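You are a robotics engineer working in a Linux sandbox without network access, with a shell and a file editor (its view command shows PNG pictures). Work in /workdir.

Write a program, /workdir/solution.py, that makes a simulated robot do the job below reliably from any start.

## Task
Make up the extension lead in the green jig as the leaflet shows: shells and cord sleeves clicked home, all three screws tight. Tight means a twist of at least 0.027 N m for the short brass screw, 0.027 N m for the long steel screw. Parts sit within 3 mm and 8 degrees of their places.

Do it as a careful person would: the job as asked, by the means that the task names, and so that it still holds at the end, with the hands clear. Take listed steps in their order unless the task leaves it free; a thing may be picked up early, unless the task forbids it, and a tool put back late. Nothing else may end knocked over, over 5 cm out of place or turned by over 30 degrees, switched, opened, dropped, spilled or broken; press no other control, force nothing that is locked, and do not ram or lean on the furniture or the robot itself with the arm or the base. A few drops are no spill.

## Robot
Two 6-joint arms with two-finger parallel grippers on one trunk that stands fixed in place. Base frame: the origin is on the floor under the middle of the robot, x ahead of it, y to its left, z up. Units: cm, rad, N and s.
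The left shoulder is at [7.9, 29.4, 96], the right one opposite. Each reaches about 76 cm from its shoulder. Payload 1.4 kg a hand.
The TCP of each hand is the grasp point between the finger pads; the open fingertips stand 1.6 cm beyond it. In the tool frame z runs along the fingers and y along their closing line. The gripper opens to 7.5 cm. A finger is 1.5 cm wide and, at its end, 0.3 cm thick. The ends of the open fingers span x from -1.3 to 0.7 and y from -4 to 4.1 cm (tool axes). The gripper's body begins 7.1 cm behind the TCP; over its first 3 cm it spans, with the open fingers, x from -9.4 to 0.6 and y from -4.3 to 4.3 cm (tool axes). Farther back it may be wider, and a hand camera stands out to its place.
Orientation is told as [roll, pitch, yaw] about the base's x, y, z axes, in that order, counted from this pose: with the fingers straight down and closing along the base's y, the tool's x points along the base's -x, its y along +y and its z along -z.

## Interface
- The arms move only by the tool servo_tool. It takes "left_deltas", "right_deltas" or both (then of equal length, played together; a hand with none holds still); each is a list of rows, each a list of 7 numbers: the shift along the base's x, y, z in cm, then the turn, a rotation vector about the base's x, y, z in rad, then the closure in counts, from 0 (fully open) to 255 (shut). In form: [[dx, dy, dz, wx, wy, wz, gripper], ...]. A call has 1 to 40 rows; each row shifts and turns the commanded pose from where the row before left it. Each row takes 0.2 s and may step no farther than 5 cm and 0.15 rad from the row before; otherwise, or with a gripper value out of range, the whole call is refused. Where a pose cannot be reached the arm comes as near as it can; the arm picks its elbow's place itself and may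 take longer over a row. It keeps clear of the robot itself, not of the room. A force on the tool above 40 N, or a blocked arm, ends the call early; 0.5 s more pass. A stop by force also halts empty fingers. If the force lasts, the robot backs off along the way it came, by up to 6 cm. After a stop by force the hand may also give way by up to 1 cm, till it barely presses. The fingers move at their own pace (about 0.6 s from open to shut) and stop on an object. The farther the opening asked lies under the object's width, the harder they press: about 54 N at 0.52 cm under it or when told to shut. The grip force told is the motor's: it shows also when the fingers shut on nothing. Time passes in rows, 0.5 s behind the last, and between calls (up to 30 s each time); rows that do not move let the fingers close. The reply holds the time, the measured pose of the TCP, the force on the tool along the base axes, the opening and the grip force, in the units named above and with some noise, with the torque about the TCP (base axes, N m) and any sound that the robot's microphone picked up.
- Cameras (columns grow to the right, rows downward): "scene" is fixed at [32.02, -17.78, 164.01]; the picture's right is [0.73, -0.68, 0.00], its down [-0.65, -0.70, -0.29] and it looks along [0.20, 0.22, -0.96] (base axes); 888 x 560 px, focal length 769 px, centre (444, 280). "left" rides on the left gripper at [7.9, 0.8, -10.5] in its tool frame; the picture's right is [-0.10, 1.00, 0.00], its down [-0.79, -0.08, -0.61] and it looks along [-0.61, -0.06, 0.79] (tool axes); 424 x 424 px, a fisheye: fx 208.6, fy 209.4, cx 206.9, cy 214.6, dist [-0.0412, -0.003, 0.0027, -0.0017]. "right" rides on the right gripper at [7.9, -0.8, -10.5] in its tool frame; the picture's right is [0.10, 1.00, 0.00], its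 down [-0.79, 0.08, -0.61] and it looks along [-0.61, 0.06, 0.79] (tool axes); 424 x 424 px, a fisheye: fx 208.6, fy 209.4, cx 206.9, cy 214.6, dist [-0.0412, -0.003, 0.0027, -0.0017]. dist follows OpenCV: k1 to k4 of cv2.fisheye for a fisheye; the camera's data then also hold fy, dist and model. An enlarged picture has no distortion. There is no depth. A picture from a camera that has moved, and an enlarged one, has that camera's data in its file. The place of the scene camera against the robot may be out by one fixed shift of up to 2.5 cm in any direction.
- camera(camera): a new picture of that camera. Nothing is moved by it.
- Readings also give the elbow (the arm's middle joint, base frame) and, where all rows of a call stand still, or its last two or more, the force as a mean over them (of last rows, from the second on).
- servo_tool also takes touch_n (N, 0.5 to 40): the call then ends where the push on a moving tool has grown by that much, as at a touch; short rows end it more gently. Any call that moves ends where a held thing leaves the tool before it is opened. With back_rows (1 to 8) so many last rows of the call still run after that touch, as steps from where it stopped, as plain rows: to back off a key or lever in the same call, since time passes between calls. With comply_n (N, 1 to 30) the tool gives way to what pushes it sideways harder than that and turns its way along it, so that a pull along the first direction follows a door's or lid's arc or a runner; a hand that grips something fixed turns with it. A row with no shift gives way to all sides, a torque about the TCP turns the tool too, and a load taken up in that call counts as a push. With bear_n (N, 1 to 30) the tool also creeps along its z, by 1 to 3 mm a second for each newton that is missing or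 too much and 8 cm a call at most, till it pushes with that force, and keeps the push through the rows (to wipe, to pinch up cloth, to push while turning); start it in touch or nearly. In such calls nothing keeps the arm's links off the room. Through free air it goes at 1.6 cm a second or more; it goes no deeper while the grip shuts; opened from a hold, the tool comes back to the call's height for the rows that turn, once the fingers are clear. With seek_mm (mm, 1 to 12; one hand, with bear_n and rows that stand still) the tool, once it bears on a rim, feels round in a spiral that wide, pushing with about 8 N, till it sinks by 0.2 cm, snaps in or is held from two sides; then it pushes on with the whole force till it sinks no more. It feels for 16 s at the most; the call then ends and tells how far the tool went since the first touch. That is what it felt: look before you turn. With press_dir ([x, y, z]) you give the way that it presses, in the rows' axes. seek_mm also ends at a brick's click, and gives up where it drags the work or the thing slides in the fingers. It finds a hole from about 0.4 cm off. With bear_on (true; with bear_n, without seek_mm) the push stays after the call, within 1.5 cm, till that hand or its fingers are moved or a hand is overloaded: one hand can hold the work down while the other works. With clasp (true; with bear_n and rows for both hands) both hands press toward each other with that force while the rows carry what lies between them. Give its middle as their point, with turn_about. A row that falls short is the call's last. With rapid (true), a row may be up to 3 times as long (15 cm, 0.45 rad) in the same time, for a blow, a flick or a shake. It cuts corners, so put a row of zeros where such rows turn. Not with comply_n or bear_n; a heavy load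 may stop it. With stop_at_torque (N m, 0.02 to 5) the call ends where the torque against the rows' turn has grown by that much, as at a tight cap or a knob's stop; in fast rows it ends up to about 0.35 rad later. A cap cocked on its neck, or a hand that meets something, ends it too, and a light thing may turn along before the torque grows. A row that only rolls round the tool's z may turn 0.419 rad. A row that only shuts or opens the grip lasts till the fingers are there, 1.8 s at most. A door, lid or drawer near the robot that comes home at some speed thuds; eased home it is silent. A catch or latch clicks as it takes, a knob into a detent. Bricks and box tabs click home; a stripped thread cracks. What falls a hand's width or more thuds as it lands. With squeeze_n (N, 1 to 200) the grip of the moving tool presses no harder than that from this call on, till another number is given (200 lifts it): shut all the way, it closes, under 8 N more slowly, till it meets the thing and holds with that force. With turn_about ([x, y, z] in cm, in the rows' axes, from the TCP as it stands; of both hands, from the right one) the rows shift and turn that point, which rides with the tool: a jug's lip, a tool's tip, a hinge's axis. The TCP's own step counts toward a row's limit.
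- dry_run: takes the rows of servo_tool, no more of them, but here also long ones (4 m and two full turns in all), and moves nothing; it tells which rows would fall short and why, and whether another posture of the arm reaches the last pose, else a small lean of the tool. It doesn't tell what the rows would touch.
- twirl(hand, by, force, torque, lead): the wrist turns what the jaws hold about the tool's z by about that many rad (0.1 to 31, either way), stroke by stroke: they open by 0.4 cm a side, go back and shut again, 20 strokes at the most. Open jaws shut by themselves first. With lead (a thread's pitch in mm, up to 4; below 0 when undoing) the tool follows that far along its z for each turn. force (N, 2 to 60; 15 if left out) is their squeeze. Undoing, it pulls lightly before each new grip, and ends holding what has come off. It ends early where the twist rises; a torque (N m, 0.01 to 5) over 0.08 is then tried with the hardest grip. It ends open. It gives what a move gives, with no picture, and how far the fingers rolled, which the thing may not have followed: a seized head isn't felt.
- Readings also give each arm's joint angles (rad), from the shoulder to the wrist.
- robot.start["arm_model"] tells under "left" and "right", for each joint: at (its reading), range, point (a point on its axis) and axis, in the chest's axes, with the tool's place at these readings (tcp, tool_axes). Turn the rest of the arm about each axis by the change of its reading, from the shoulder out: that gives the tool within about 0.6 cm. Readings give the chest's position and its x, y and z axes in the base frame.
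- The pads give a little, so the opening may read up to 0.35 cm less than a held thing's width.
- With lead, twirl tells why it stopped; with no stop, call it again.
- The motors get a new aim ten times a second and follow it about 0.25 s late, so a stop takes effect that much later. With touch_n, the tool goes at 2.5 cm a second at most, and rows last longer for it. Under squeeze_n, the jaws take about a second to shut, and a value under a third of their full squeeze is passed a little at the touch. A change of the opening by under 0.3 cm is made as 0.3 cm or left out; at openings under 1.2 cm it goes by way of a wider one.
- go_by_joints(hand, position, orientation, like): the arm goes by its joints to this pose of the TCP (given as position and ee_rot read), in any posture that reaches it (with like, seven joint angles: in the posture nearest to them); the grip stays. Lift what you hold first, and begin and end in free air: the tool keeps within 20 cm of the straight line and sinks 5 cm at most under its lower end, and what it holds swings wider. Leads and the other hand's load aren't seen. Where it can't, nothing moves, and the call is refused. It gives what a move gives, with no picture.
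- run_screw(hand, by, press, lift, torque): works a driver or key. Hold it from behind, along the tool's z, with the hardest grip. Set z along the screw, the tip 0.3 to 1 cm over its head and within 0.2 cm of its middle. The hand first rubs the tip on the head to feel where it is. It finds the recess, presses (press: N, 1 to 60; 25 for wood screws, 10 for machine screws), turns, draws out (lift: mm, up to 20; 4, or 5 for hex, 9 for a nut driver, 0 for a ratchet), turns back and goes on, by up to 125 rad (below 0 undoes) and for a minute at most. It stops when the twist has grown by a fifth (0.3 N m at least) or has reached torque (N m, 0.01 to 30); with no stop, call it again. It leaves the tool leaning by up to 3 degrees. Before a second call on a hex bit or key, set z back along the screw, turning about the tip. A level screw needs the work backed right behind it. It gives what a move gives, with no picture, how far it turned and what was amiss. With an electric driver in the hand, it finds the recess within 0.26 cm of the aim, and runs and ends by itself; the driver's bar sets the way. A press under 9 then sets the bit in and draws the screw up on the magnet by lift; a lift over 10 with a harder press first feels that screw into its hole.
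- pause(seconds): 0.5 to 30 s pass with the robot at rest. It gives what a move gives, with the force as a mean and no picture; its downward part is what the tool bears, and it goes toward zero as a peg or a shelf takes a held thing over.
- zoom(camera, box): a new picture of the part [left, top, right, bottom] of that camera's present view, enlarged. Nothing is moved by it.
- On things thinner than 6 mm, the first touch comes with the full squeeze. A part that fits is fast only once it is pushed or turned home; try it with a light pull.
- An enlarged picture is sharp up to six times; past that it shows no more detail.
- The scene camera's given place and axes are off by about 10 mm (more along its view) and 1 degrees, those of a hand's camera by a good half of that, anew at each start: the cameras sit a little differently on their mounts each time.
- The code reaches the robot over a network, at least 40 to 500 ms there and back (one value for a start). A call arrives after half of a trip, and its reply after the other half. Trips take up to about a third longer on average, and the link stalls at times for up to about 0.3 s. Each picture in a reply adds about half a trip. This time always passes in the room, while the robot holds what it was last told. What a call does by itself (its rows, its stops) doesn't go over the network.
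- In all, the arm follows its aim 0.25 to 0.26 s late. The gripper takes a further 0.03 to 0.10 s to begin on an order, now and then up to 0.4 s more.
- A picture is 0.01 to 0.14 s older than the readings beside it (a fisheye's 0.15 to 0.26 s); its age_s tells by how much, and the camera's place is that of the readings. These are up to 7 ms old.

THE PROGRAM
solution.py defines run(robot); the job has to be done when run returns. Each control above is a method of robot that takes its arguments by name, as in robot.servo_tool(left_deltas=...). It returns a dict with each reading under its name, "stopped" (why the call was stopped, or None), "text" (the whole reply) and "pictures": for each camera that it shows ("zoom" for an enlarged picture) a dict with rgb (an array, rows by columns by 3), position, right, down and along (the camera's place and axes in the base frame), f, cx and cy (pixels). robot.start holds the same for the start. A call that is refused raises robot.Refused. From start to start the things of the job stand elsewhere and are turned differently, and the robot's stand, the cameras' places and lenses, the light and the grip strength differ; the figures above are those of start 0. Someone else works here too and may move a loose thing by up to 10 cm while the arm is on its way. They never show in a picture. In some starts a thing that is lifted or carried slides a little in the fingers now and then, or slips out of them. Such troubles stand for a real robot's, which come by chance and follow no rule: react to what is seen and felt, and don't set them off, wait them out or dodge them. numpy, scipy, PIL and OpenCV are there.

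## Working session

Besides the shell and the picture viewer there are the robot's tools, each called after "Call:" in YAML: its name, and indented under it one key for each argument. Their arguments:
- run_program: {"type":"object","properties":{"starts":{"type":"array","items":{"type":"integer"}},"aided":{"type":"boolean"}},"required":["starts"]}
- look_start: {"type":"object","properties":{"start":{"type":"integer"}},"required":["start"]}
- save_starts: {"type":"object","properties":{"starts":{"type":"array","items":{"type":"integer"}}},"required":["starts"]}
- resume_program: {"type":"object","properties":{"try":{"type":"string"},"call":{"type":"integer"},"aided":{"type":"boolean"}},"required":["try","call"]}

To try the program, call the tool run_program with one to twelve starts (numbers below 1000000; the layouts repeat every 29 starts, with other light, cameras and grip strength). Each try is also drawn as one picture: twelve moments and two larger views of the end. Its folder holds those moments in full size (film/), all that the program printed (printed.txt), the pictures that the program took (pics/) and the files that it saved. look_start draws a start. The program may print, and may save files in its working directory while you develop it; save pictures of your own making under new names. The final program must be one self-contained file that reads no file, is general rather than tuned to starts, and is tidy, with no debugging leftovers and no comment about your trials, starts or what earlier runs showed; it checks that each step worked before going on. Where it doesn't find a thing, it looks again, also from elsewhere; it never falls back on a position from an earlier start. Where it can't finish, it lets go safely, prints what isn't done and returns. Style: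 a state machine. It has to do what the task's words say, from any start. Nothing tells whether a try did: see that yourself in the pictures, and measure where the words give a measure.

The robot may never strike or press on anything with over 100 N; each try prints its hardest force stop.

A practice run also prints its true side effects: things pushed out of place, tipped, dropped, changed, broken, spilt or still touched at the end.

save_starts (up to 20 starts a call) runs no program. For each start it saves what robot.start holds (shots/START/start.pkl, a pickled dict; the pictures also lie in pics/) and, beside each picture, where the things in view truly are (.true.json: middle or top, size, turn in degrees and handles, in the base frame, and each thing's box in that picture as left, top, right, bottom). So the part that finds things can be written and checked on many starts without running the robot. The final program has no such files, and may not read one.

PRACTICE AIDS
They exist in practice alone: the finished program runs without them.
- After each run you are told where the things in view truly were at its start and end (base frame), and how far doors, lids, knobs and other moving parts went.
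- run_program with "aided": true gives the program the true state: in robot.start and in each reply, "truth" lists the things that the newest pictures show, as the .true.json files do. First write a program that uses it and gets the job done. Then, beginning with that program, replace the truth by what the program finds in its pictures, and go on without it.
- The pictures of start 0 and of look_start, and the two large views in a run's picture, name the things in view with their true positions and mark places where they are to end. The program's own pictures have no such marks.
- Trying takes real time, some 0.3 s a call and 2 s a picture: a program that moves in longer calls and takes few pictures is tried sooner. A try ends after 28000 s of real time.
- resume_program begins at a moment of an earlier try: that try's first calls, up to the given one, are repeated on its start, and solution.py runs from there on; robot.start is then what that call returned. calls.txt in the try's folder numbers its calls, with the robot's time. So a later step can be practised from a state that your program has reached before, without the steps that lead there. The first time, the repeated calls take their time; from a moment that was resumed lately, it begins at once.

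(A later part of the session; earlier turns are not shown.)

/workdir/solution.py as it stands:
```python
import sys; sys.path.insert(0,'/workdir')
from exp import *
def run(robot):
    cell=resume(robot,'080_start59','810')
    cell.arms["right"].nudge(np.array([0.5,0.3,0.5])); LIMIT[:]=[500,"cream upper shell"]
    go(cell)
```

```bash
cd /workdir && cat full.sh && cat build.py && cat dev.py && wc -l src/*.py && ls runs | tail -5
```

```text
#!/bin/bash
# full.sh [extra python] : solution.py for whole runs with dev hooks
cat > /workdir/solution.py <<X
import sys; sys.path.insert(0,'/workdir')
from exp import *
def run(robot):
    DUMP[0]=False
    $1
    go(Job(Proxy(robot)))
X
"""src/*.py -> final.py (one file, no dev hooks)"""
import re,ast,sys
ORDER='kin fit parts hand arm grips cell search handling passing plan detect driving job'.split()
imports,body=set(),[]
for name in ORDER:
    lines=open('/workdir/src/%s.py'%name).read().split('\n'); keep=[]
    for l in lines:
        if re.match(r'(from|import) ',l):
            if not any(l=='from %s import *'%m for m in ORDER): imports.add(l)
        elif re.match(r'\s*self\.(cell\.)?note\(',l): continue
        else: keep.append(l)
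    body.append('\n'.join(keep).strip('\n'))
text='\n\n\n'.join(body)+'\n'
text=re.sub(r'    def note\(self, \*what\):\n.*\n\n','',text)
std=sorted(i for i in imports if not re.search('numpy|cv2|scipy',i)); ext=sorted((i for i in imports if i not in std),key=lambda i:(i.startswith('from'),i))
head=open('/workdir/src/HEAD.txt').read()
text=head+'\n'.join(std)+'\n\n'+'\n'.join(ext)+'\n\n'+text
assert 'note(' not in text
ast.parse(text)
open(sys.argv[1] if len(sys.argv)>1 else '/workdir/final.py','w').write(text); print(len(text.split('\n')),'lines')
"""development harness: logging, overlays, checkpoints"""
import os
os.environ['OMP_NUM_THREADS']='1'; os.environ['OPENBLAS_NUM_THREADS']='1'
import sys; sys.path.insert(0,'/workdir'); sys.path.insert(0,'/workdir/src')
from dbg import *
from job import *
cv2.setNumThreads(1)
class Enough(BaseException): pass
LIMIT=[1500]; HOOK=[None]; DUMP=[True]; LOG=None; N=[0]; ROB=[None]; T0=time.time()
def log(*a):
    global LOG
    if LOG is None: LOG=open('log.txt','w'); os.makedirs('dbg',exist_ok=True)
    print('[%d %.0fs]'%(ROB[0].calls if ROB[0] else 0,ROB[0].t if ROB[0] else 0),*[(np.round(x,3) if isinstance(x,(float,np.floating,np.ndarray)) else x) for x in a],file=LOG,flush=True)
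class Proxy:
    def __init__(s,r,calls=0): s.r=r; s.start=r.start; s.calls=calls; s.t=0; s.Refused=r.Refused; s.truth={}; s.see(r.start); ROB[0]=s
    def see(s,r):
        s.t=r.get('time_s',s.t)
        if r.get('truth'): s.last_truth=r['truth']
    def __getattr__(s,k):
        if k.startswith('__') or k in('r','last_truth'): raise AttributeError(k)
        def f(**a):
            r=getattr(s.r,k)(**a); s.calls+=1; s.see(r)
            if r.get('stopped'): log('STOPPED',r['stopped'])
            for l in r['text'].split('\n'):
                if 'sound' in l or 'heard' in l or 'click' in l or 'thud' in l or 'crack' in l: log('SOUND',l[:200])
            return r
        return f
def short(b): return getattr(b,'kind','f' if b.solid in FINGERS.values() else 'hand')
def note(self,what,*a):
    if len(a)>=2 and isinstance(a[1],Fit):
        arm,fit=a[:2]; N[0]+=1
        seen=list(dict.fromkeys(r[0] for r in fit.tally)); L=fit.lengths
        log(what,'#%d'%N[0],arm.side[0],'/'.join('%.2f'%fit.share(None,v[0]) for v in fit.views),'u2=%.0f'%(fit.u@fit.u),' '.join('%s:%.2f/%d(%.0f)'%(short(b).replace(' shell','').replace(' ','_'),fit.share(b),L(b)[1],fit.evidence(b)) for b in seen if b in fit.free[:2] or short(b) in ('jig','f')),'|',' '.join(short(b)[0]+':'+','.join('%.2f'%v if k<3 else '%.1f'%v for k,v in enumerate(tw(inv(s)@b.T))) for s,b in list(zip(fit.start,fit.free))[:3] if not any(b is v[0].camera for v in fit.views) and np.abs(tw(inv(s)@b.T)).max()>0 or what=='camera'),*a[2:])
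        if DUMP[0]:
            fr={}
            def frozen(b):
                if id(b) not in fr: fr[id(b)]=Body(b.world,b.solid); fr[id(b)].kind=short(b)
                return fr[id(b)]
            Pk(open('dbg/%04d.pkl'%N[0],'wb')).dump([(dict(rgb=sh.rgb,f=sh.f,cx=sh.c[0]+.5,cy=sh.c[1]+.5),sh.camera.world,[frozen(b) for b in seen_],[frozen(b) for b in scr if b.solid in SOLIDS.values() or b.solid in FINGERS.values()]) for sh,seen_,scr in fit.views])
        ims=[overlay(sh,seen,scr,label='#%d %s %.2f'%(N[0],what,fit.share())) for sh,seen,scr in fit.views]
        Image.fromarray(np.hstack(ims)).save('dbg/%04d.jpg'%N[0],quality=92)
    elif what=='state':
        log('==',a[0],self.todo[0].kind if self.todo else '','real %.0f cpu %.0f'%(time.time()-T0,time.process_time()))
        if a[0] in ('NEXT','PRESS','CHECK','FETCH','TIGHTEN','STOW','RECOVER','FIND','PICK','ROUTE'):
            r,h,self.route,self.how=self.route,self.how,None,None; save(self,'%d'%ROB[0].calls,False); self.route,self.how=r,h
        if HOOK[0]: HOOK[0](self)
        if time.time()-T0>LIMIT[0] or a[0] in LIMIT[1:] or a[0]=='NEXT' and self.wanted in LIMIT[1:]: raise Enough
    elif what=='closeups':
        N[0]+=1; log('closeups #%d'%N[0]); r,h,self.route,self.how=self.route,self.how,None,None; Pk(open('dbg/cu%04d.pkl'%N[0],'wb')).dump(((self,*a),0)); self.route,self.how=r,h
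    elif what!='travel':
        log(what,*a)
        if what=='trouble' and not isinstance(a[0],Stuck):
            import traceback; log('CRASH',''.join(traceback.format_exception(a[0]))[-900:])
        if what=='trouble' and 'is to be seen' in str(a[0]) or time.time()-T0>LIMIT[0]+400: raise Enough
Cell.note=note
def snap(cell,point,half=74,name=''):
    """scene camera zoom near a board point, for my own eyes"""
    r=cell.robot; p=r.start['pictures'].get('scene') or getattr(cell,'scene',None) or r.camera(camera='scene')['pictures']['scene']; cell.scene=p
    d=apply(inv(cell.arms['right'].base),point)-p['position']; z=d@p['along']; u,v=p['f']*(d@p['right'])/z+p['cx'],p['f']*(d@p['down'])/z+p['cy']
    h=int(half*.63); u=int(np.clip(u,half,888-half)); v=int(np.clip(v,h,560-h)); N[0]+=1
    q=r.zoom(camera='scene',box=[u-half,v-h,u+half,v+h]); Image.fromarray(q['pictures']['zoom']['rgb']).save('dbg/%04d.jpg'%N[0],quality=92); log('snap #%d'%N[0],name); return q
def _getstate(s): d=dict(s.__dict__); d.pop('image'); return d
def _setstate(s,d): s.__dict__.update(d); s.image=cv2.GaussianBlur(s.rgb.astype(np.float32),(0,0),0.7)
Shot.__getstate__=_getstate; Shot.__setstate__=_setstate
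class Pk(pickle.Pickler):
    def persistent_id(s,o):
        if isinstance(o,Proxy): return 'robot'
        if isinstance(o,Solid):
            for k,v in SOLIDS.items():
                if v is o: return 'S:'+k
            for k,v in FINGERS.items():
                if v is o: return 'F:%d'%k
def save(obj,name,say=True):
    say and log('CHECKPOINT',name); Pk(open('cp_%s.pkl'%name,'wb')).dump((obj,ROB[0].calls))
def undump(fn):
    class U(pickle.Unpickler):
        def persistent_load(s,i): return SOLIDS[i[2:]] if i[0]=='S' else FINGERS[int(i[2:])]
    return [(Shot(p,Body(T),np.array([.08,.08])),seen,scr) for p,T,seen,scr in U(open(fn,'rb')).load()]
def load(robot,fn):
    px=Proxy(robot)
    class U(pickle.Unpickler):
        def find_class(s,m,n):
            if n=='Step':
                class Old:
                    def __new__(c,kind,*a): return next(t for t in LEAFLET if t.kind==kind)
                return Old
            return super().find_class(m,n)
        def persistent_load(s,i): return px if i=='robot' else SOLIDS[i[2:]] if i[0]=='S' else FINGERS[int(i[2:])]
    obj,px.calls=U(open(fn,'rb')).load(); return obj

TR=None
_send=Arm.send
def send(self,commands,**o):
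    global TR
    if TR is None: TR=open('trace.txt','w')
    pt=(0,0,TIP_Z); c0,r0=apply(self.base@self.command,pt),apply(self.base@self.read,pt); q0=self.q; R0=self.read; C0=self.command
    try: res=_send(self,commands,**o)
    except Stuck as e: print(ROB[0].calls,self.side[0],'EXC',e,self.q.round(2),file=TR,flush=True); raise
    c1,r1=apply(self.base@self.command,pt),apply(self.base@self.read,pt); f=lambda v,n=2:' '.join('%*.*f'%(n+4,n,x) for x in v)
    qc=inverse(self.side,self.command)
    print('%d %s n%-2d cmd %s | got %s | lag %s | F %s | qlag %s | at %s w%.2f'%(ROB[0].calls,self.side[0],len(commands),f(c1-c0),f(r1-r0),f(c1-r1),f(self.force,1),f(np.degrees(qc-self.q)),f(apply(self.T,pt)),self.width),o or '',res or '',file=TR,flush=True)
    return res
Arm.send=send
   314 src/arm.py
   386 src/cell.py
   277 src/detect.py
   210 src/driving.py
   443 src/fit.py
   108 src/grips.py
    39 src/hand.py
   288 src/handling.py
   313 src/job.py
   136 src/kin.py
   173 src/parts.py
   131 src/passing.py
   265 src/plan.py
    69 src/search.py
  3152 total
082_start59
083_start59
084_start59
085_start59
086_start59
```

```bash
cd /workdir && cat src/job.py
```

```text
from driving import *

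# ---------------------------------------------------------------- the job, as a state machine

Step = namedtuple("Step", "kind onto seats mouth drops spots push", defaults=[(), 0])
POLES = (POLE_Y, -POLE_Y)
BLOCK, PLUG, BLOCK_LID, PLUG_LID = "cream lower shell", "white lower shell", "cream upper shell", "white upper shell"
Spot = namedtuple("Spot", "place turns pitches opening", defaults=[range(0, 360, 30), WIDE[:5], 0.0])

# A sleeve's neck lies in a notch that is too narrow for both fingers: one finger presses it, or the corner of both from inside.
NECK_SPOTS = [*[Spot((x, 0, 0.14), (0, 180), WIDE[:3], 3.2) for x in (-0.75, -0.6)], Spot((-1.15, 0, 0.12), (0, 180), WIDE[3:5])]

# A part begins to enter at the mouth's height above its seat, is pushed so hard while it is still held,
# is let go within the drops above the seat, and is pressed at the spots till it clicks.
LEAFLET = [
    Step(BLOCK, "jig", [(0, BLOCK_Y, JIG_TOP)], 1.4, (0.1, 0.7), [Spot((x, 0, z)) for x, z in ((-0.3, 0.2), (0.9, 0.89), (-0.6, 0.2))]),
    Step(PLUG, "jig", [(PLUG_X, PLUG_Y, JIG_TOP)], 1.2, (0.1, 0.6), [Spot((x, 0, z)) for x, z in ((PLUG_SCREW, 0.68), (0.5, 0.15))]),
    *[Step("prong", PLUG, [(-2.25, y, 0.55) for y in POLES], 0.5, (0, 0.2))] * 2,
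    *[Step("rail", BLOCK, [(RAIL_X, y, 0.75) for y in POLES], 0.7, (0, 0.3))] * 2,
    Step("black sleeve", BLOCK, [(5.02, 0, 0.86)], 0.5, (0.1, 0.3), NECK_SPOTS, 21),
    Step("white sleeve", PLUG, [(2.07, 0, 0.66)], 0.5, (0.1, 0.3), NECK_SPOTS),
    Step(BLOCK_LID, BLOCK, [(0, 0, BLOCK_SEAM)], 0.6, (0, 0.4), [Spot((x, 0, 1.13)) for x in (-0.3, 0.3, 1.9, -1.9)]),
    Step(PLUG_LID, PLUG, [(0, 0, PLUG_SEAM)], 0.5, (0, 0.3), [Spot((x, 0, 0.66)) for x in (0.15, -0.2, 0.8, -1.1)]),
    *[Step("steel screw", BLOCK_LID, [(x, 0, 1.37) for x in BLOCK_SCREWS], 1.56, (0.44, 0.64))] * 2,
    Step("brass screw", PLUG_LID, [(PLUG_SCREW, 0, 0.9)], 1.2, (0.3, 0.6)),
]
SCATTERED = ((BLOCK_LID, 1), ("rail", 2), ("prong", 2), ("brass screw", 1), ("steel screw", 2))
LESSONS = (("right", [(0, 0, 0), (12, 0, 0), (-12, -3, 0), (0, 0, 0)]), ("left", [(-14, -3, 0), (-26, -3, 0), (-4, -3, 0), (-20, -4, 0)]))
SCATTER, TROUBLES_PER_STEP = np.array([-24.0, -2.0, 0.0]), 10

State = Enum("State", "REGISTER LEARN SURVEY NEXT FIND FREE PICK ROUTE PASS LAY SEAT CHECK PRESS DRAG FETCH TIGHTEN STOW RESTORE RECOVER FINISH END")


class Job(Driving):
    def __init__(self, robot):
        super().__init__(robot)
        self.todo, self.seated, self.tight = list(LEAFLET), [], []
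        self.part = self.grip = self.route = self.how = self.seat = self.trouble = self.failed = None
        self.unregistered, self.unlearnt, self.unsurveyed, self.overview = list(SIDES), list(LESSONS), list(SCATTERED), []
        self.troubles, self.heard, self.jammed, self.stowed, self.state = 0, 0, False, True, State.REGISTER

    def run(self):
        while self.state is not State.END:
            self.note("state", self.state.name)
            try:
                self.state = getattr(self, "on_" + self.state.name.lower())()
            except Exception as trouble:
                self.note("trouble", trouble)
                self.trouble, self.failed, self.troubles = trouble, self.state, self.troubles + 1
                given_up = State.END if self.failed is State.FINISH else State.FINISH
                self.state = given_up if self.troubles > TROUBLES_PER_STEP or self.failed is State.FINISH else State.RECOVER

    @property
    def holder(self):
        return next((arm for arm in self.arms.values() if arm.held is not None), None)

    @property
    def wanted(self):
        return self.todo[0].kind if self.todo else "screwdriver"

    @property
    def slack_screws(self):
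        return [part for part in self.seated if part.kind.endswith("screw") and part not in self.tight]

    def loose(self, kind):
        return [part for part in self.parts if part.kind == kind and part not in self.seated]

    def goal(self):
        step = self.todo[0]
        onto = next(body for body in [self.jig] + self.seated if body.kind == step.onto)
        taken = [part.T[:3, 3] for part in self.seated if part.parent is onto]
        free = [seat for seat in step.seats if all(np.linalg.norm(place - seat) > 0.7 for place in taken)]
        return Goal(onto, [shift(*seat) @ S for seat in free for S in likenesses(step.kind)], step.drops, step.push > 0)

    def onward(self):
        """The state that takes up the work from where it stands."""
        for pending, state in ((self.unregistered, State.REGISTER), (self.unlearnt, State.LEARN), (self.unsurveyed, State.SURVEY)):
            if pending:
                return state
        if self.part is None and (self.todo or self.slack_screws) and self.drag_needed() is not None:
            return State.DRAG
        if self.todo:
            return State.PICK if self.holder is None else State.ROUTE
        if self.slack_screws:
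            return State.FETCH
        if not self.stowed:
            return State.FETCH if self.holder is None else State.STOW
        return State.RESTORE if np.linalg.norm(self.dragged) > 1.5 else State.FINISH

    def sits(self, part, seat):
        """Whether a part of the present step lies in a seat, or as far in it as it goes before it is pressed."""
        step, P = self.todo[0], self.goal().onto.world @ seat
        off = twist(inv(P) @ part.world)
        if part.kind.endswith("screw"):
            return np.linalg.norm(apply(inv(P) @ part.world, (0, 0, -0.5))[:2]) < 0.2 and off[2] < 0.2 and part.world[2, 2] > 0.985
        if part.corded:
            return np.hypot(*off[:2]) < 0.2 and off[2] < 0.45 and np.linalg.norm(off[3:]) < 0.3 and abs(off[5]) < (0.1 if step.push else 0.15)
        if step.spots:
            return np.hypot(*off[:2]) < 0.25 and off[2] < 0.55 and np.linalg.norm(off[3:]) < 0.15
        return np.hypot(*off[:2]) < 0.2 and part.proud(P) < 0.23 and np.linalg.norm(off[3:]) < 0.2

    def step_done(self):
        if self.part.kind.endswith("screw"):
            self.part.T = self.seat
        self.seated.append(self.part)
        self.todo.pop(0)
        return State.NEXT

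    # ---- states

    def on_register(self):
        arm = self.arms[self.unregistered[0]]
        self.other(arm).follow([PARKED])
        self.register(arm)
        self.unregistered.pop(0)
        if not self.unregistered:
            self.parts = [Part(kind, T).doubt((0.05, 0.05, 0.03, 0.01, 0.01, 0.01)) for kind, T in HOMES.items()]
        return State.NEXT

    def on_learn(self):
        side, points = self.unlearnt[0]
        if not self.learn_arm(self.arms[side], points):
            self.unregistered.append(side)
            raise Stuck("the %s camera does not know the board again" % side)
        if len(self.unlearnt) == 1:
            for arm in self.arms.values():
                self.calibrate_fingers(arm)
        self.unlearnt.pop(0)
        return State.NEXT

    def on_survey(self):
        kind, count = self.unsurveyed[0]
        self.overview = self.overview or self.scan([tile for tile in TILES if -45 < tile[0] < 0 and tile[1] < 7])
        self.locate(kind, self.overview, count - len(self.loose(kind)))
        self.unsurveyed.pop(0)
        return State.NEXT

    def on_next(self):
        self.part, self.troubles, self.heard, self.berth = self.holder and self.holder.held, 0, self.clicks, BERTH
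        return self.onward()

    def on_find(self):
        """Look for a part of the present step: on its rest, then in widening rings round where it was last seen."""
        if self.wanted in HOMES and self.examine([Part(self.wanted, HOMES[self.wanted]).doubt((0.2, 0.2, 0.1, 0.03, 0.03, 0.1))]):
            return self.onward()
        distances = np.linalg.norm((TILES - self.last_seen.get(self.wanted, SCATTER))[:, :2], axis=1)
        for near, far in ((-1, 7), (7, 15), (15, 28), (28, np.inf)):
            if self.locate(self.wanted, self.scan([tile for tile, d in zip(TILES, distances) if near < d <= far])):
                return self.onward()
        raise Stuck("no %s is to be seen" % self.wanted)

    def on_pick(self):
        goal, parts = self.goal(), self.loose(self.todo[0].kind)
        for part, seat in product(parts, goal.seats):
            if self.sits(part, seat) and not self.jammed:
                self.part, self.seat = part, seat
                part.attach(goal.onto)
                return State.CHECK
        if not parts:
            return State.FIND
        for part in parts:
            part.face_up()
        routes = [Route(self, part, goal) for part in [part for part in parts if gap([(part.world, part.solid)], [goal.onto], 1.0) < 1.0] or parts]
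        _, hold, self.route = min(((*route.first_hold(), route) for route in routes), key=lambda option: option[0])
        self.part = self.route.part
        if hold is None:
            return State.FREE
        self.grip = hold.grip
        self.pick(self.part, hold)
        return State.ROUTE

    def on_free(self):
        """Carry or push a part that cannot be taken on from where it lies to a better place."""
        self.troubles, self.route, self.grip = self.troubles + 1, None, None
        if self.troubles > TROUBLES_PER_STEP:
            raise Stuck("the fingers cannot get at the %s" % self.part.kind)
        hold = self.any_hold(self.part, self.troubles)
        if hold is not None:
            self.pick(self.part, hold)
            self.set_down(hold.arm)
            self.revisit(self.part)
            return State.PICK
        shove = self.best_shove(self.part, [part for part in self.parts if part not in self.seated and part.kind in GRIPS])
        if shove is None:
            raise Stuck("the fingers cannot get at the %s" % self.part.kind)
        self.shove(*shove)
        self.seek(shove.body)
        return State.PICK

    def on_route(self):
        arm = self.holder
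        if self.part.kind.endswith(("screw", "prong")):
            self.inspect(arm)
        self.route = self.route or Route(self, self.part, self.goal())
        name, self.how = self.route.next_step(arm)
        return State[name]

    def on_pass(self):
        self.grip = self.how.grip
        self.hand_over(self.holder, self.how)
        return State.ROUTE

    def on_lay(self):
        hold, place = self.how
        self.put(hold, self.board, place, 0.6)
        return State.PICK

    def on_seat(self):
        hold, self.seat = self.how
        self.put(hold, self.route.goal.onto, self.seat, self.todo[0].mouth, self.todo[0].push)
        self.route, self.how, self.jammed = None, None, False
        return State.CHECK

    def on_check(self):
        self.note("check", self.part.kind, twist(inv(self.seat) @ self.part.T), self.part.proud(self.goal().onto.world @ self.seat))
        if not self.sits(self.part, self.seat):
            raise Stuck("the %s does not sit in its place" % self.part.kind)
        return State.PRESS if self.todo[0].spots else self.step_done()

    def on_press(self):
        for spot in self.todo[0].spots:
            if self.clicks > self.heard or self.press(self.part, self.seat, spot):
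                return self.step_done()
            self.note("pressed", spot.place, twist(inv(self.seat) @ self.part.T))
        self.jammed = True
        raise Stuck("the %s does not click" % self.part.kind)

    def on_drag(self):
        self.drag_jig(self.drag_needed())
        return self.onward()

    def on_fetch(self):
        if self.holder is None:
            self.part = next(iter(self.loose("screwdriver")), None)
            if self.part is None:
                return State.FIND
            self.stowed = False
            self.fetch_driver(self.part)
        if not self.slack_screws:
            return State.STOW
        if self.holder.side == "left":
            self.pass_driver(self.holder)
        return State.TIGHTEN

    def on_tighten(self):
        screw = self.slack_screws[0]
        self.tighten(screw)
        self.tight.append(screw)
        return State.NEXT

    def on_stow(self):
        if self.holder.side == "right":
            self.pass_driver(self.holder)
        self.stow_driver()
        if np.linalg.norm(self.part.middle - apply(HOMES["screwdriver"], self.part.solid.middle)) > 1.5:
            raise Stuck("the screwdriver does not stand in its holder")
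        self.stowed = True
        return State.NEXT

    def on_restore(self):
        self.drag_jig(-self.dragged)
        return self.onward()

    def on_recover(self):
        """Get the hands clear, see what has become of the part in work, and go on from there."""
        arm, self.route = self.holder, None
        dropped = arm is not None and arm.emptied
        if dropped:
            self.part.attach(None)
            arm.held = None
        if self.unregistered:
            return State.REGISTER
        for each in self.arms.values():
            self.withdraw(each)
        if isinstance(self.trouble, Crowded):
            self.berth = min(self.berth + 1, BERTH + 2)
        elif self.todo and self.grip is not None:
            shun(self.wanted, self.grip)
        if self.holder is not None and self.todo and (self.failed in (State.ROUTE, State.FREE, State.RECOVER) or self.troubles % 3 == 0):
            self.set_down(self.holder)
        if isinstance(self.trouble, Askew):
            self.pass_driver(self.holder)
        elif self.holder is not None:
            self.park(self.other(self.holder))
            self.inspect(self.holder)
            if self.todo:
                self.holder.meant_grip = self.holder.present_grip()
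        elif self.part in self.parts and dropped:
            self.seek(self.part)
        elif self.part in self.parts:
            at_seat = self.failed in (State.SEAT, State.CHECK, State.PRESS)
            self.revisit(self.part, *[self.goal().onto.world @ self.seat] if at_seat else [])
        return self.onward()

    def on_finish(self):
        """Let go of what is held, take the hands away, and tell what is not done."""
        for arm in self.arms.values():
            with suppress(Exception):
                if arm.held is not None and not arm.emptied:
                    self.stow_driver() if arm.side == "left" and not self.todo else self.set_down(arm)
        for arm in self.arms.values():
            arm.held = None
            with suppress(Exception):
                self.withdraw(arm)
                self.park(arm)
        undone = ["%s not fitted" % step.kind for step in self.todo] + ["%s not tight" % screw.kind for screw in self.slack_screws]
        undone += ["screwdriver not put back"] * (not self.stowed) + ["jig not put back"] * int(np.linalg.norm(self.dragged) > 1.5)
        print("Not done (%s): %s." % (self.trouble, ", ".join(undone)) if undone else "The extension lead is made up.")
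        return State.END


def run(robot):
    Job(robot).run()
```

```bash
cd /workdir && cat t6.py | head -40 && timeout 200 python3 t6.py 071_start39 60 '' 2>&1 | tail -15; python3 build.py && python3 -c "import final; print('ok')"; python3 -m pyflakes final.py 2>&1 | head
```

```text
# kinematic dry run of the job from a checkpoint: t6.py run cp [python]
from mock import *
run=sys.argv[1]; old=mock(run,sys.argv[2]); cell=Job.__new__(Job); cell.__dict__.update(old.__dict__); old.robot.r.cell=cell
for a in cell.arms.values(): a.__dict__.setdefault('clicks',0)
for p in cell.parts: p.__dict__.setdefault('turns',0.); p.snaps=2
for k,v in dict(dragged=np.zeros(3),unregistered=[],unlearnt=[],unsurveyed=[],overview=[],false_leads=[],heard=0,jammed=False,berth=BERTH,grip=None,failed=None,jig_home=None,stowed=True,trouble=None,todo=list(LEAFLET),seated=[],tight=[],part=None,route=None,how=None,troubles=0,state=State.NEXT).items(): cell.__dict__.setdefault(k,v)
cell.todo=LEAFLET[len(cell.seated):]; cell.berth=BERTH
_give=Arm.give
def give(s,f,p):
    s.clicks+=int(abs(f[2])==15); return _give(s,f,p)
Arm.give=give
for a in cell.arms.values(): a.__dict__.setdefault('cast',np.zeros(2))
Driving.stands_firm=lambda s:True
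_roll=Arm.roll
Arm.roll=lambda s,a,*b,**k:(_roll(s,a,*b,**k),a<0 and cell.slack_screws[0].turns>5.5)[1]
Detecting.revisit=Detecting.seek=lambda s,*p:None
LIMIT[:]=[600,"FIND"]
exec(sys.argv[3] if len(sys.argv)>3 else '')
go(cell)
print(os.popen("grep -E '%s' log.txt | grep -vE '== (CHECK|NEXT|ROUTE|SEAT|PICK)' | sed -E 's/ +/ /g' | cut -c1-130"%os.environ.get('P','==|route|step|trouble|shove|detour')).read())
Traceback (most recent call last):
  File "/workdir/t6.py", line 3, in <module>
    run=sys.argv[1]; old=mock(run,sys.argv[2]); cell=Job.__new__(Job); cell.__dict__.update(old.__dict__); old.robot.r.cell=cell
                         ~~~~^^^^^^^^^^^^^^^^^
  File "/workdir/mock.py", line 42, in mock
    cell=load(m,run+'/cp_%s.pkl'%name); cell.__class__=TOP; m.__init__(m.start,cell); Cell.fit=lambda s,*a,**k:Good(); exp.resume=lambda *a:cell; exp.snap=lambda *a,**k:0
  File "/workdir/dev.py", line 89, in load
    obj,px.calls=U(open(fn,'rb')).load(); return obj
                   ~~~~^^^^^^^^^
FileNotFoundError: [Errno 2] No such file or directory: '/workdir/runs/071_start39/cp_60.pkl'
3129 lines
ok
python3.13: No module named pyflakes
```

```bash
cd /workdir && cat exp.py | head -60; cat sum.sh; cat lg.sh; cat rs.sh
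```

```text
from dev import *
TOP=Job
Grip.rough=False
def resume(robot,run,name):
    cell=load(robot,glob.glob('/workdir/runs/*'+run+'*')[-1]+'/cp_%s.pkl'%name)
    for k,v in dict(berth=BERTH,dragged=np.zeros(3),heard=cell.clicks,jammed=False,grip=None,failed=None,jig_home=None,stowed=True,false_leads=[],unregistered=[],unlearnt=[],unsurveyed=[],overview=[]).items(): cell.__dict__.setdefault(k,v)
    for a in cell.arms.values():
        if 'cast' not in a.__dict__: a.cast=a.wood-(0.16,0.32)
    if not isinstance(getattr(cell,'last_seen',0),dict): cell.last_seen={}
    for p in cell.parts: p.__dict__.setdefault('turns',0.); p.__dict__.setdefault('snaps',0)
    if cell.todo: cell.todo=list(LEAFLET[-len(cell.todo):])
    if getattr(cell,'part',None) is not None and cell.todo and cell.state.name=='ROUTE': cell.route=Route(cell,cell.part,cell.goal())
    return cell
def truth(name):
    t=getattr(ROB[0],'last_truth',[]); t=t if isinstance(t,list) else t.get('things',[])
    return [x for x in t if name in x.get('name','')]
def views(cell,arm,point,radius,n=3,dist=15,free=(),rays=None):
    rays=rays or []; point=np.array(point,float)
    for k in range(n):
        c,T=cell.vantage(arm,point,dist,rays)
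        if T is None: break
        cell.go(arm,T); rays.append(unit(point-arm.camera.world[:3,3])); cell.look(arm,point,radius,free)
        for b in free: log(short(b),tw(b.T),np.sqrt(np.diag(b.cov)))
def gdesc(h): 
    T=h.T; return '%s tilt=%s x=%s open=%.2f cost=%.2f gT=%s w=%.2f drop=%.2f'%(h.arm.side,np.degrees(np.arcsin(T[2,:2])).round(0),T[:2,0].round(1),h.opening,h.cost,h.grip.T[:3,3].round(2),h.grip.width,h.drop)
_pick,_put=Handling.pick,Handling.put
def pick(s,part,hold,*a,**k): log('PICK',gdesc(hold),tw(part.world)); return _pick(s,part,hold,*a,**k)
def put(s,hold,onto,seat,*a,**k): log('PUT',gdesc(hold),tw(seat)); return _put(s,hold,onto,seat,*a,**k)
Handling.pick,Handling.put=pick,put
def truelog(cell):
    if cell.state.name in('CHECK','NEXT') and (cell.part is not None) and cell.part.kind!='screwdriver':
        J=truth('board'); 
        if not J: return
        Jx,Jy=J[0]['centre'][0],J[0]['centre'][1]+3; key=cell.part.kind.split(); key=key[0]+' cord' if 'sleeve' in key else cell.part.kind
        o=[np.array([-(t['centre'][1]-Jy),t['centre'][0]-Jx,t['centre'][2]-73,(t.get('yaw',0)+270)%360-180,t.get('tilt',0)]) for t in truth(key) if 'centre' in t]
        if o: log('TRUE',min(o,key=lambda v:np.linalg.norm(v[:3]-cell.part.middle)),'est',cell.part.middle.round(2))
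HOOK[0]=truelog
def go(cell):
    import dev; dev.T0=time.time()
    try: cell.run()
    except Enough: log('ENOUGH')
    except Exception:
        import traceback; log('CRASH',traceback.format_exc())
#!/bin/bash
# sum.sh run : one block per start
for d in /workdir/runs/$1_*; do
echo "## $(basename $d): $(grep '==' $d/log.txt | tail -1 | cut -c1-80) | $(tail -1 $d/printed.txt | cut -c1-${W:-70})"
grep -E 'trouble|CRASH|thud|crack|Error' $d/log.txt | sed -E 's/ [0-9]+s\]/]/; s/ trouble the//; s/ is not where it was/ lost/' | cut -c1-70 | head -${N:-10} | tr '\n' ';'; echo; done
#!/bin/bash
# lg.sh run [from-call] [to-call] : short view of a log
f=$(ls -d /workdir/runs/*$1* | tail -1)/log.txt
awk -v a=${2:-0} -v b=${3:-999999} '{n=substr($1,2)+0} n>=a && n<=b' $f | grep -E "${P:-==|PICK|PUT|trouble|check|TRUE|SOUND|STOP|shut|taken|put }" | grep -vE '== (CHECK|ROUTE|SEAT|PICK)' | sed -E 's/ +/ /g; s/\[ /[/g; s/ [0-9]+s\]/]/' | cut -c1-${W:-150}
#!/bin/bash
# rs.sh run cp [extra python] : solution.py that resumes a checkpoint
cat > /workdir/solution.py <<X
import sys; sys.path.insert(0,'/workdir')
from exp import *
def run(robot):
    cell=resume(robot,'$1','$2')
    $3
    go(cell)
X
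```

```bash
cd /workdir && ls runs/071_start39/cp_* | head -8; time timeout 170 python3 t6.py 071_start39 180 'LIMIT[:]=[120,"FIND"]' 2>&1 | tail -25
```

```text
runs/071_start39/cp_1036.pkl
runs/071_start39/cp_1059.pkl
runs/071_start39/cp_1092.pkl
runs/071_start39/cp_1124.pkl
runs/071_start39/cp_1166.pkl
runs/071_start39/cp_1421.pkl
runs/071_start39/cp_1674.pkl
runs/071_start39/cp_180.pkl
[180 0s] == FIND cream lower shell real 0 cpu 2

real	0m1.620s
user	0m1.520s
sys	0m0.088s
```

```bash
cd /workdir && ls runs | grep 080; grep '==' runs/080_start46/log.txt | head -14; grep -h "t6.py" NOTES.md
```

```text
080_start29
080_start42
080_start43
080_start44
080_start45
080_start46
080_start47
080_start48
080_start59
080_start60
080_start62
080_start64
[0 0s] == REGISTER cream lower shell real 0 cpu 2
[11 12s] == NEXT cream lower shell real 13 cpu 5
[11 12s] == REGISTER cream lower shell real 13 cpu 5
[22 28s] == NEXT cream lower shell real 38 cpu 10
[22 28s] == LEARN cream lower shell real 38 cpu 10
[30 56s] == NEXT cream lower shell real 80 cpu 17
[30 56s] == LEARN cream lower shell real 80 cpu 17
[53 126s] == NEXT cream lower shell real 160 cpu 29
[53 126s] == SURVEY cream lower shell real 160 cpu 29
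[99 198s] == NEXT cream lower shell real 292 cpu 51
[99 198s] == SURVEY cream lower shell real 292 cpu 51
[123 256s] == NEXT cream lower shell real 416 cpu 71
[123 256s] == SURVEY cream lower shell real 416 cpu 71
[147 318s] == NEXT cream lower shell real 537 cpu 92
```

```bash
cd /workdir && ls runs/080_start62/cp_* | sed 's/.*cp_//; s/.pkl//' | sort -n | head -14 | tr '\n' ' '; grep '==' runs/080_start62/log.txt | sed -n 14,24p; c=$(grep '== PICK' runs/080_start62/log.txt | head -1 | sed -E 's/\[([0-9]+).*/\1/'); time timeout 170 python3 t6.py 080_start62 $c 'LIMIT[:]=[130,"FIND"]' 2>&1 | tail -25
```

```text
11 22 30 54 100 125 149 161 212 226 246 270 289 311 [149 320s] == NEXT cream lower shell real 561 cpu 94
[149 320s] == SURVEY cream lower shell real 561 cpu 94
[161 363s] == NEXT cream lower shell real 634 cpu 107
[161 363s] == SURVEY cream lower shell real 634 cpu 107
[212 475s] == NEXT cream lower shell real 785 cpu 135
[212 475s] == PICK cream lower shell real 785 cpu 135
[226 510s] == RECOVER cream lower shell real 833 cpu 145
[246 555s] == PICK cream lower shell real 870 cpu 153
[270 591s] == ROUTE cream lower shell real 897 cpu 157
[270 591s] == SEAT cream lower shell real 897 cpu 157
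[289 623s] == CHECK cream lower shell real 944 cpu 164
[294 128s] == PRESS white lower shell real 35 cpu 36
[308 151s] route prong 4.771
[308 151s] route prong 0.138
[329 196s] step SEAT 0.012 True
[347 224s] route prong 4.793
[360 244s] trouble the fingers missed the prong
[360 244s] == RECOVER prong real 57 cpu 59
[360 244s] route prong 4.934
[378 275s] trouble the fingers missed the prong
[378 275s] == RECOVER prong real 65 cpu 67
[379 278s] route prong 4.922
[400 315s] step LAY 4.378 True
[400 315s] == LAY prong real 74 cpu 76
[401 320s] detour left 0.246 3 [ 1.5 28.97] [ 0.468 27.426]
[417 343s] route prong 2.517
[440 391s] step PASS 2.02 True
[440 391s] == PASS prong real 103 cpu 105
[466 446s] step SEAT 0.093 True
[484 472s] route rail 1.545
[484 472s] route rail 0.733
[499 500s] step SEAT 0.152 True
[517 522s] route rail 1.545
[536 554s] step PASS 1.52 True
[536 554s] == PASS rail real 138 cpu 140

real	2m20.249s
user	2m19.198s
sys	0m0.980s
```

```bash
cd /workdir && ./full.sh 'LIMIT[:]=[7200]' && cat solution.py && cp -r src src_c16
```

```text
import sys; sys.path.insert(0,'/workdir')
from exp import *
def run(robot):
    DUMP[0]=False
    LIMIT[:]=[7200]
    go(Job(Proxy(robot)))
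```

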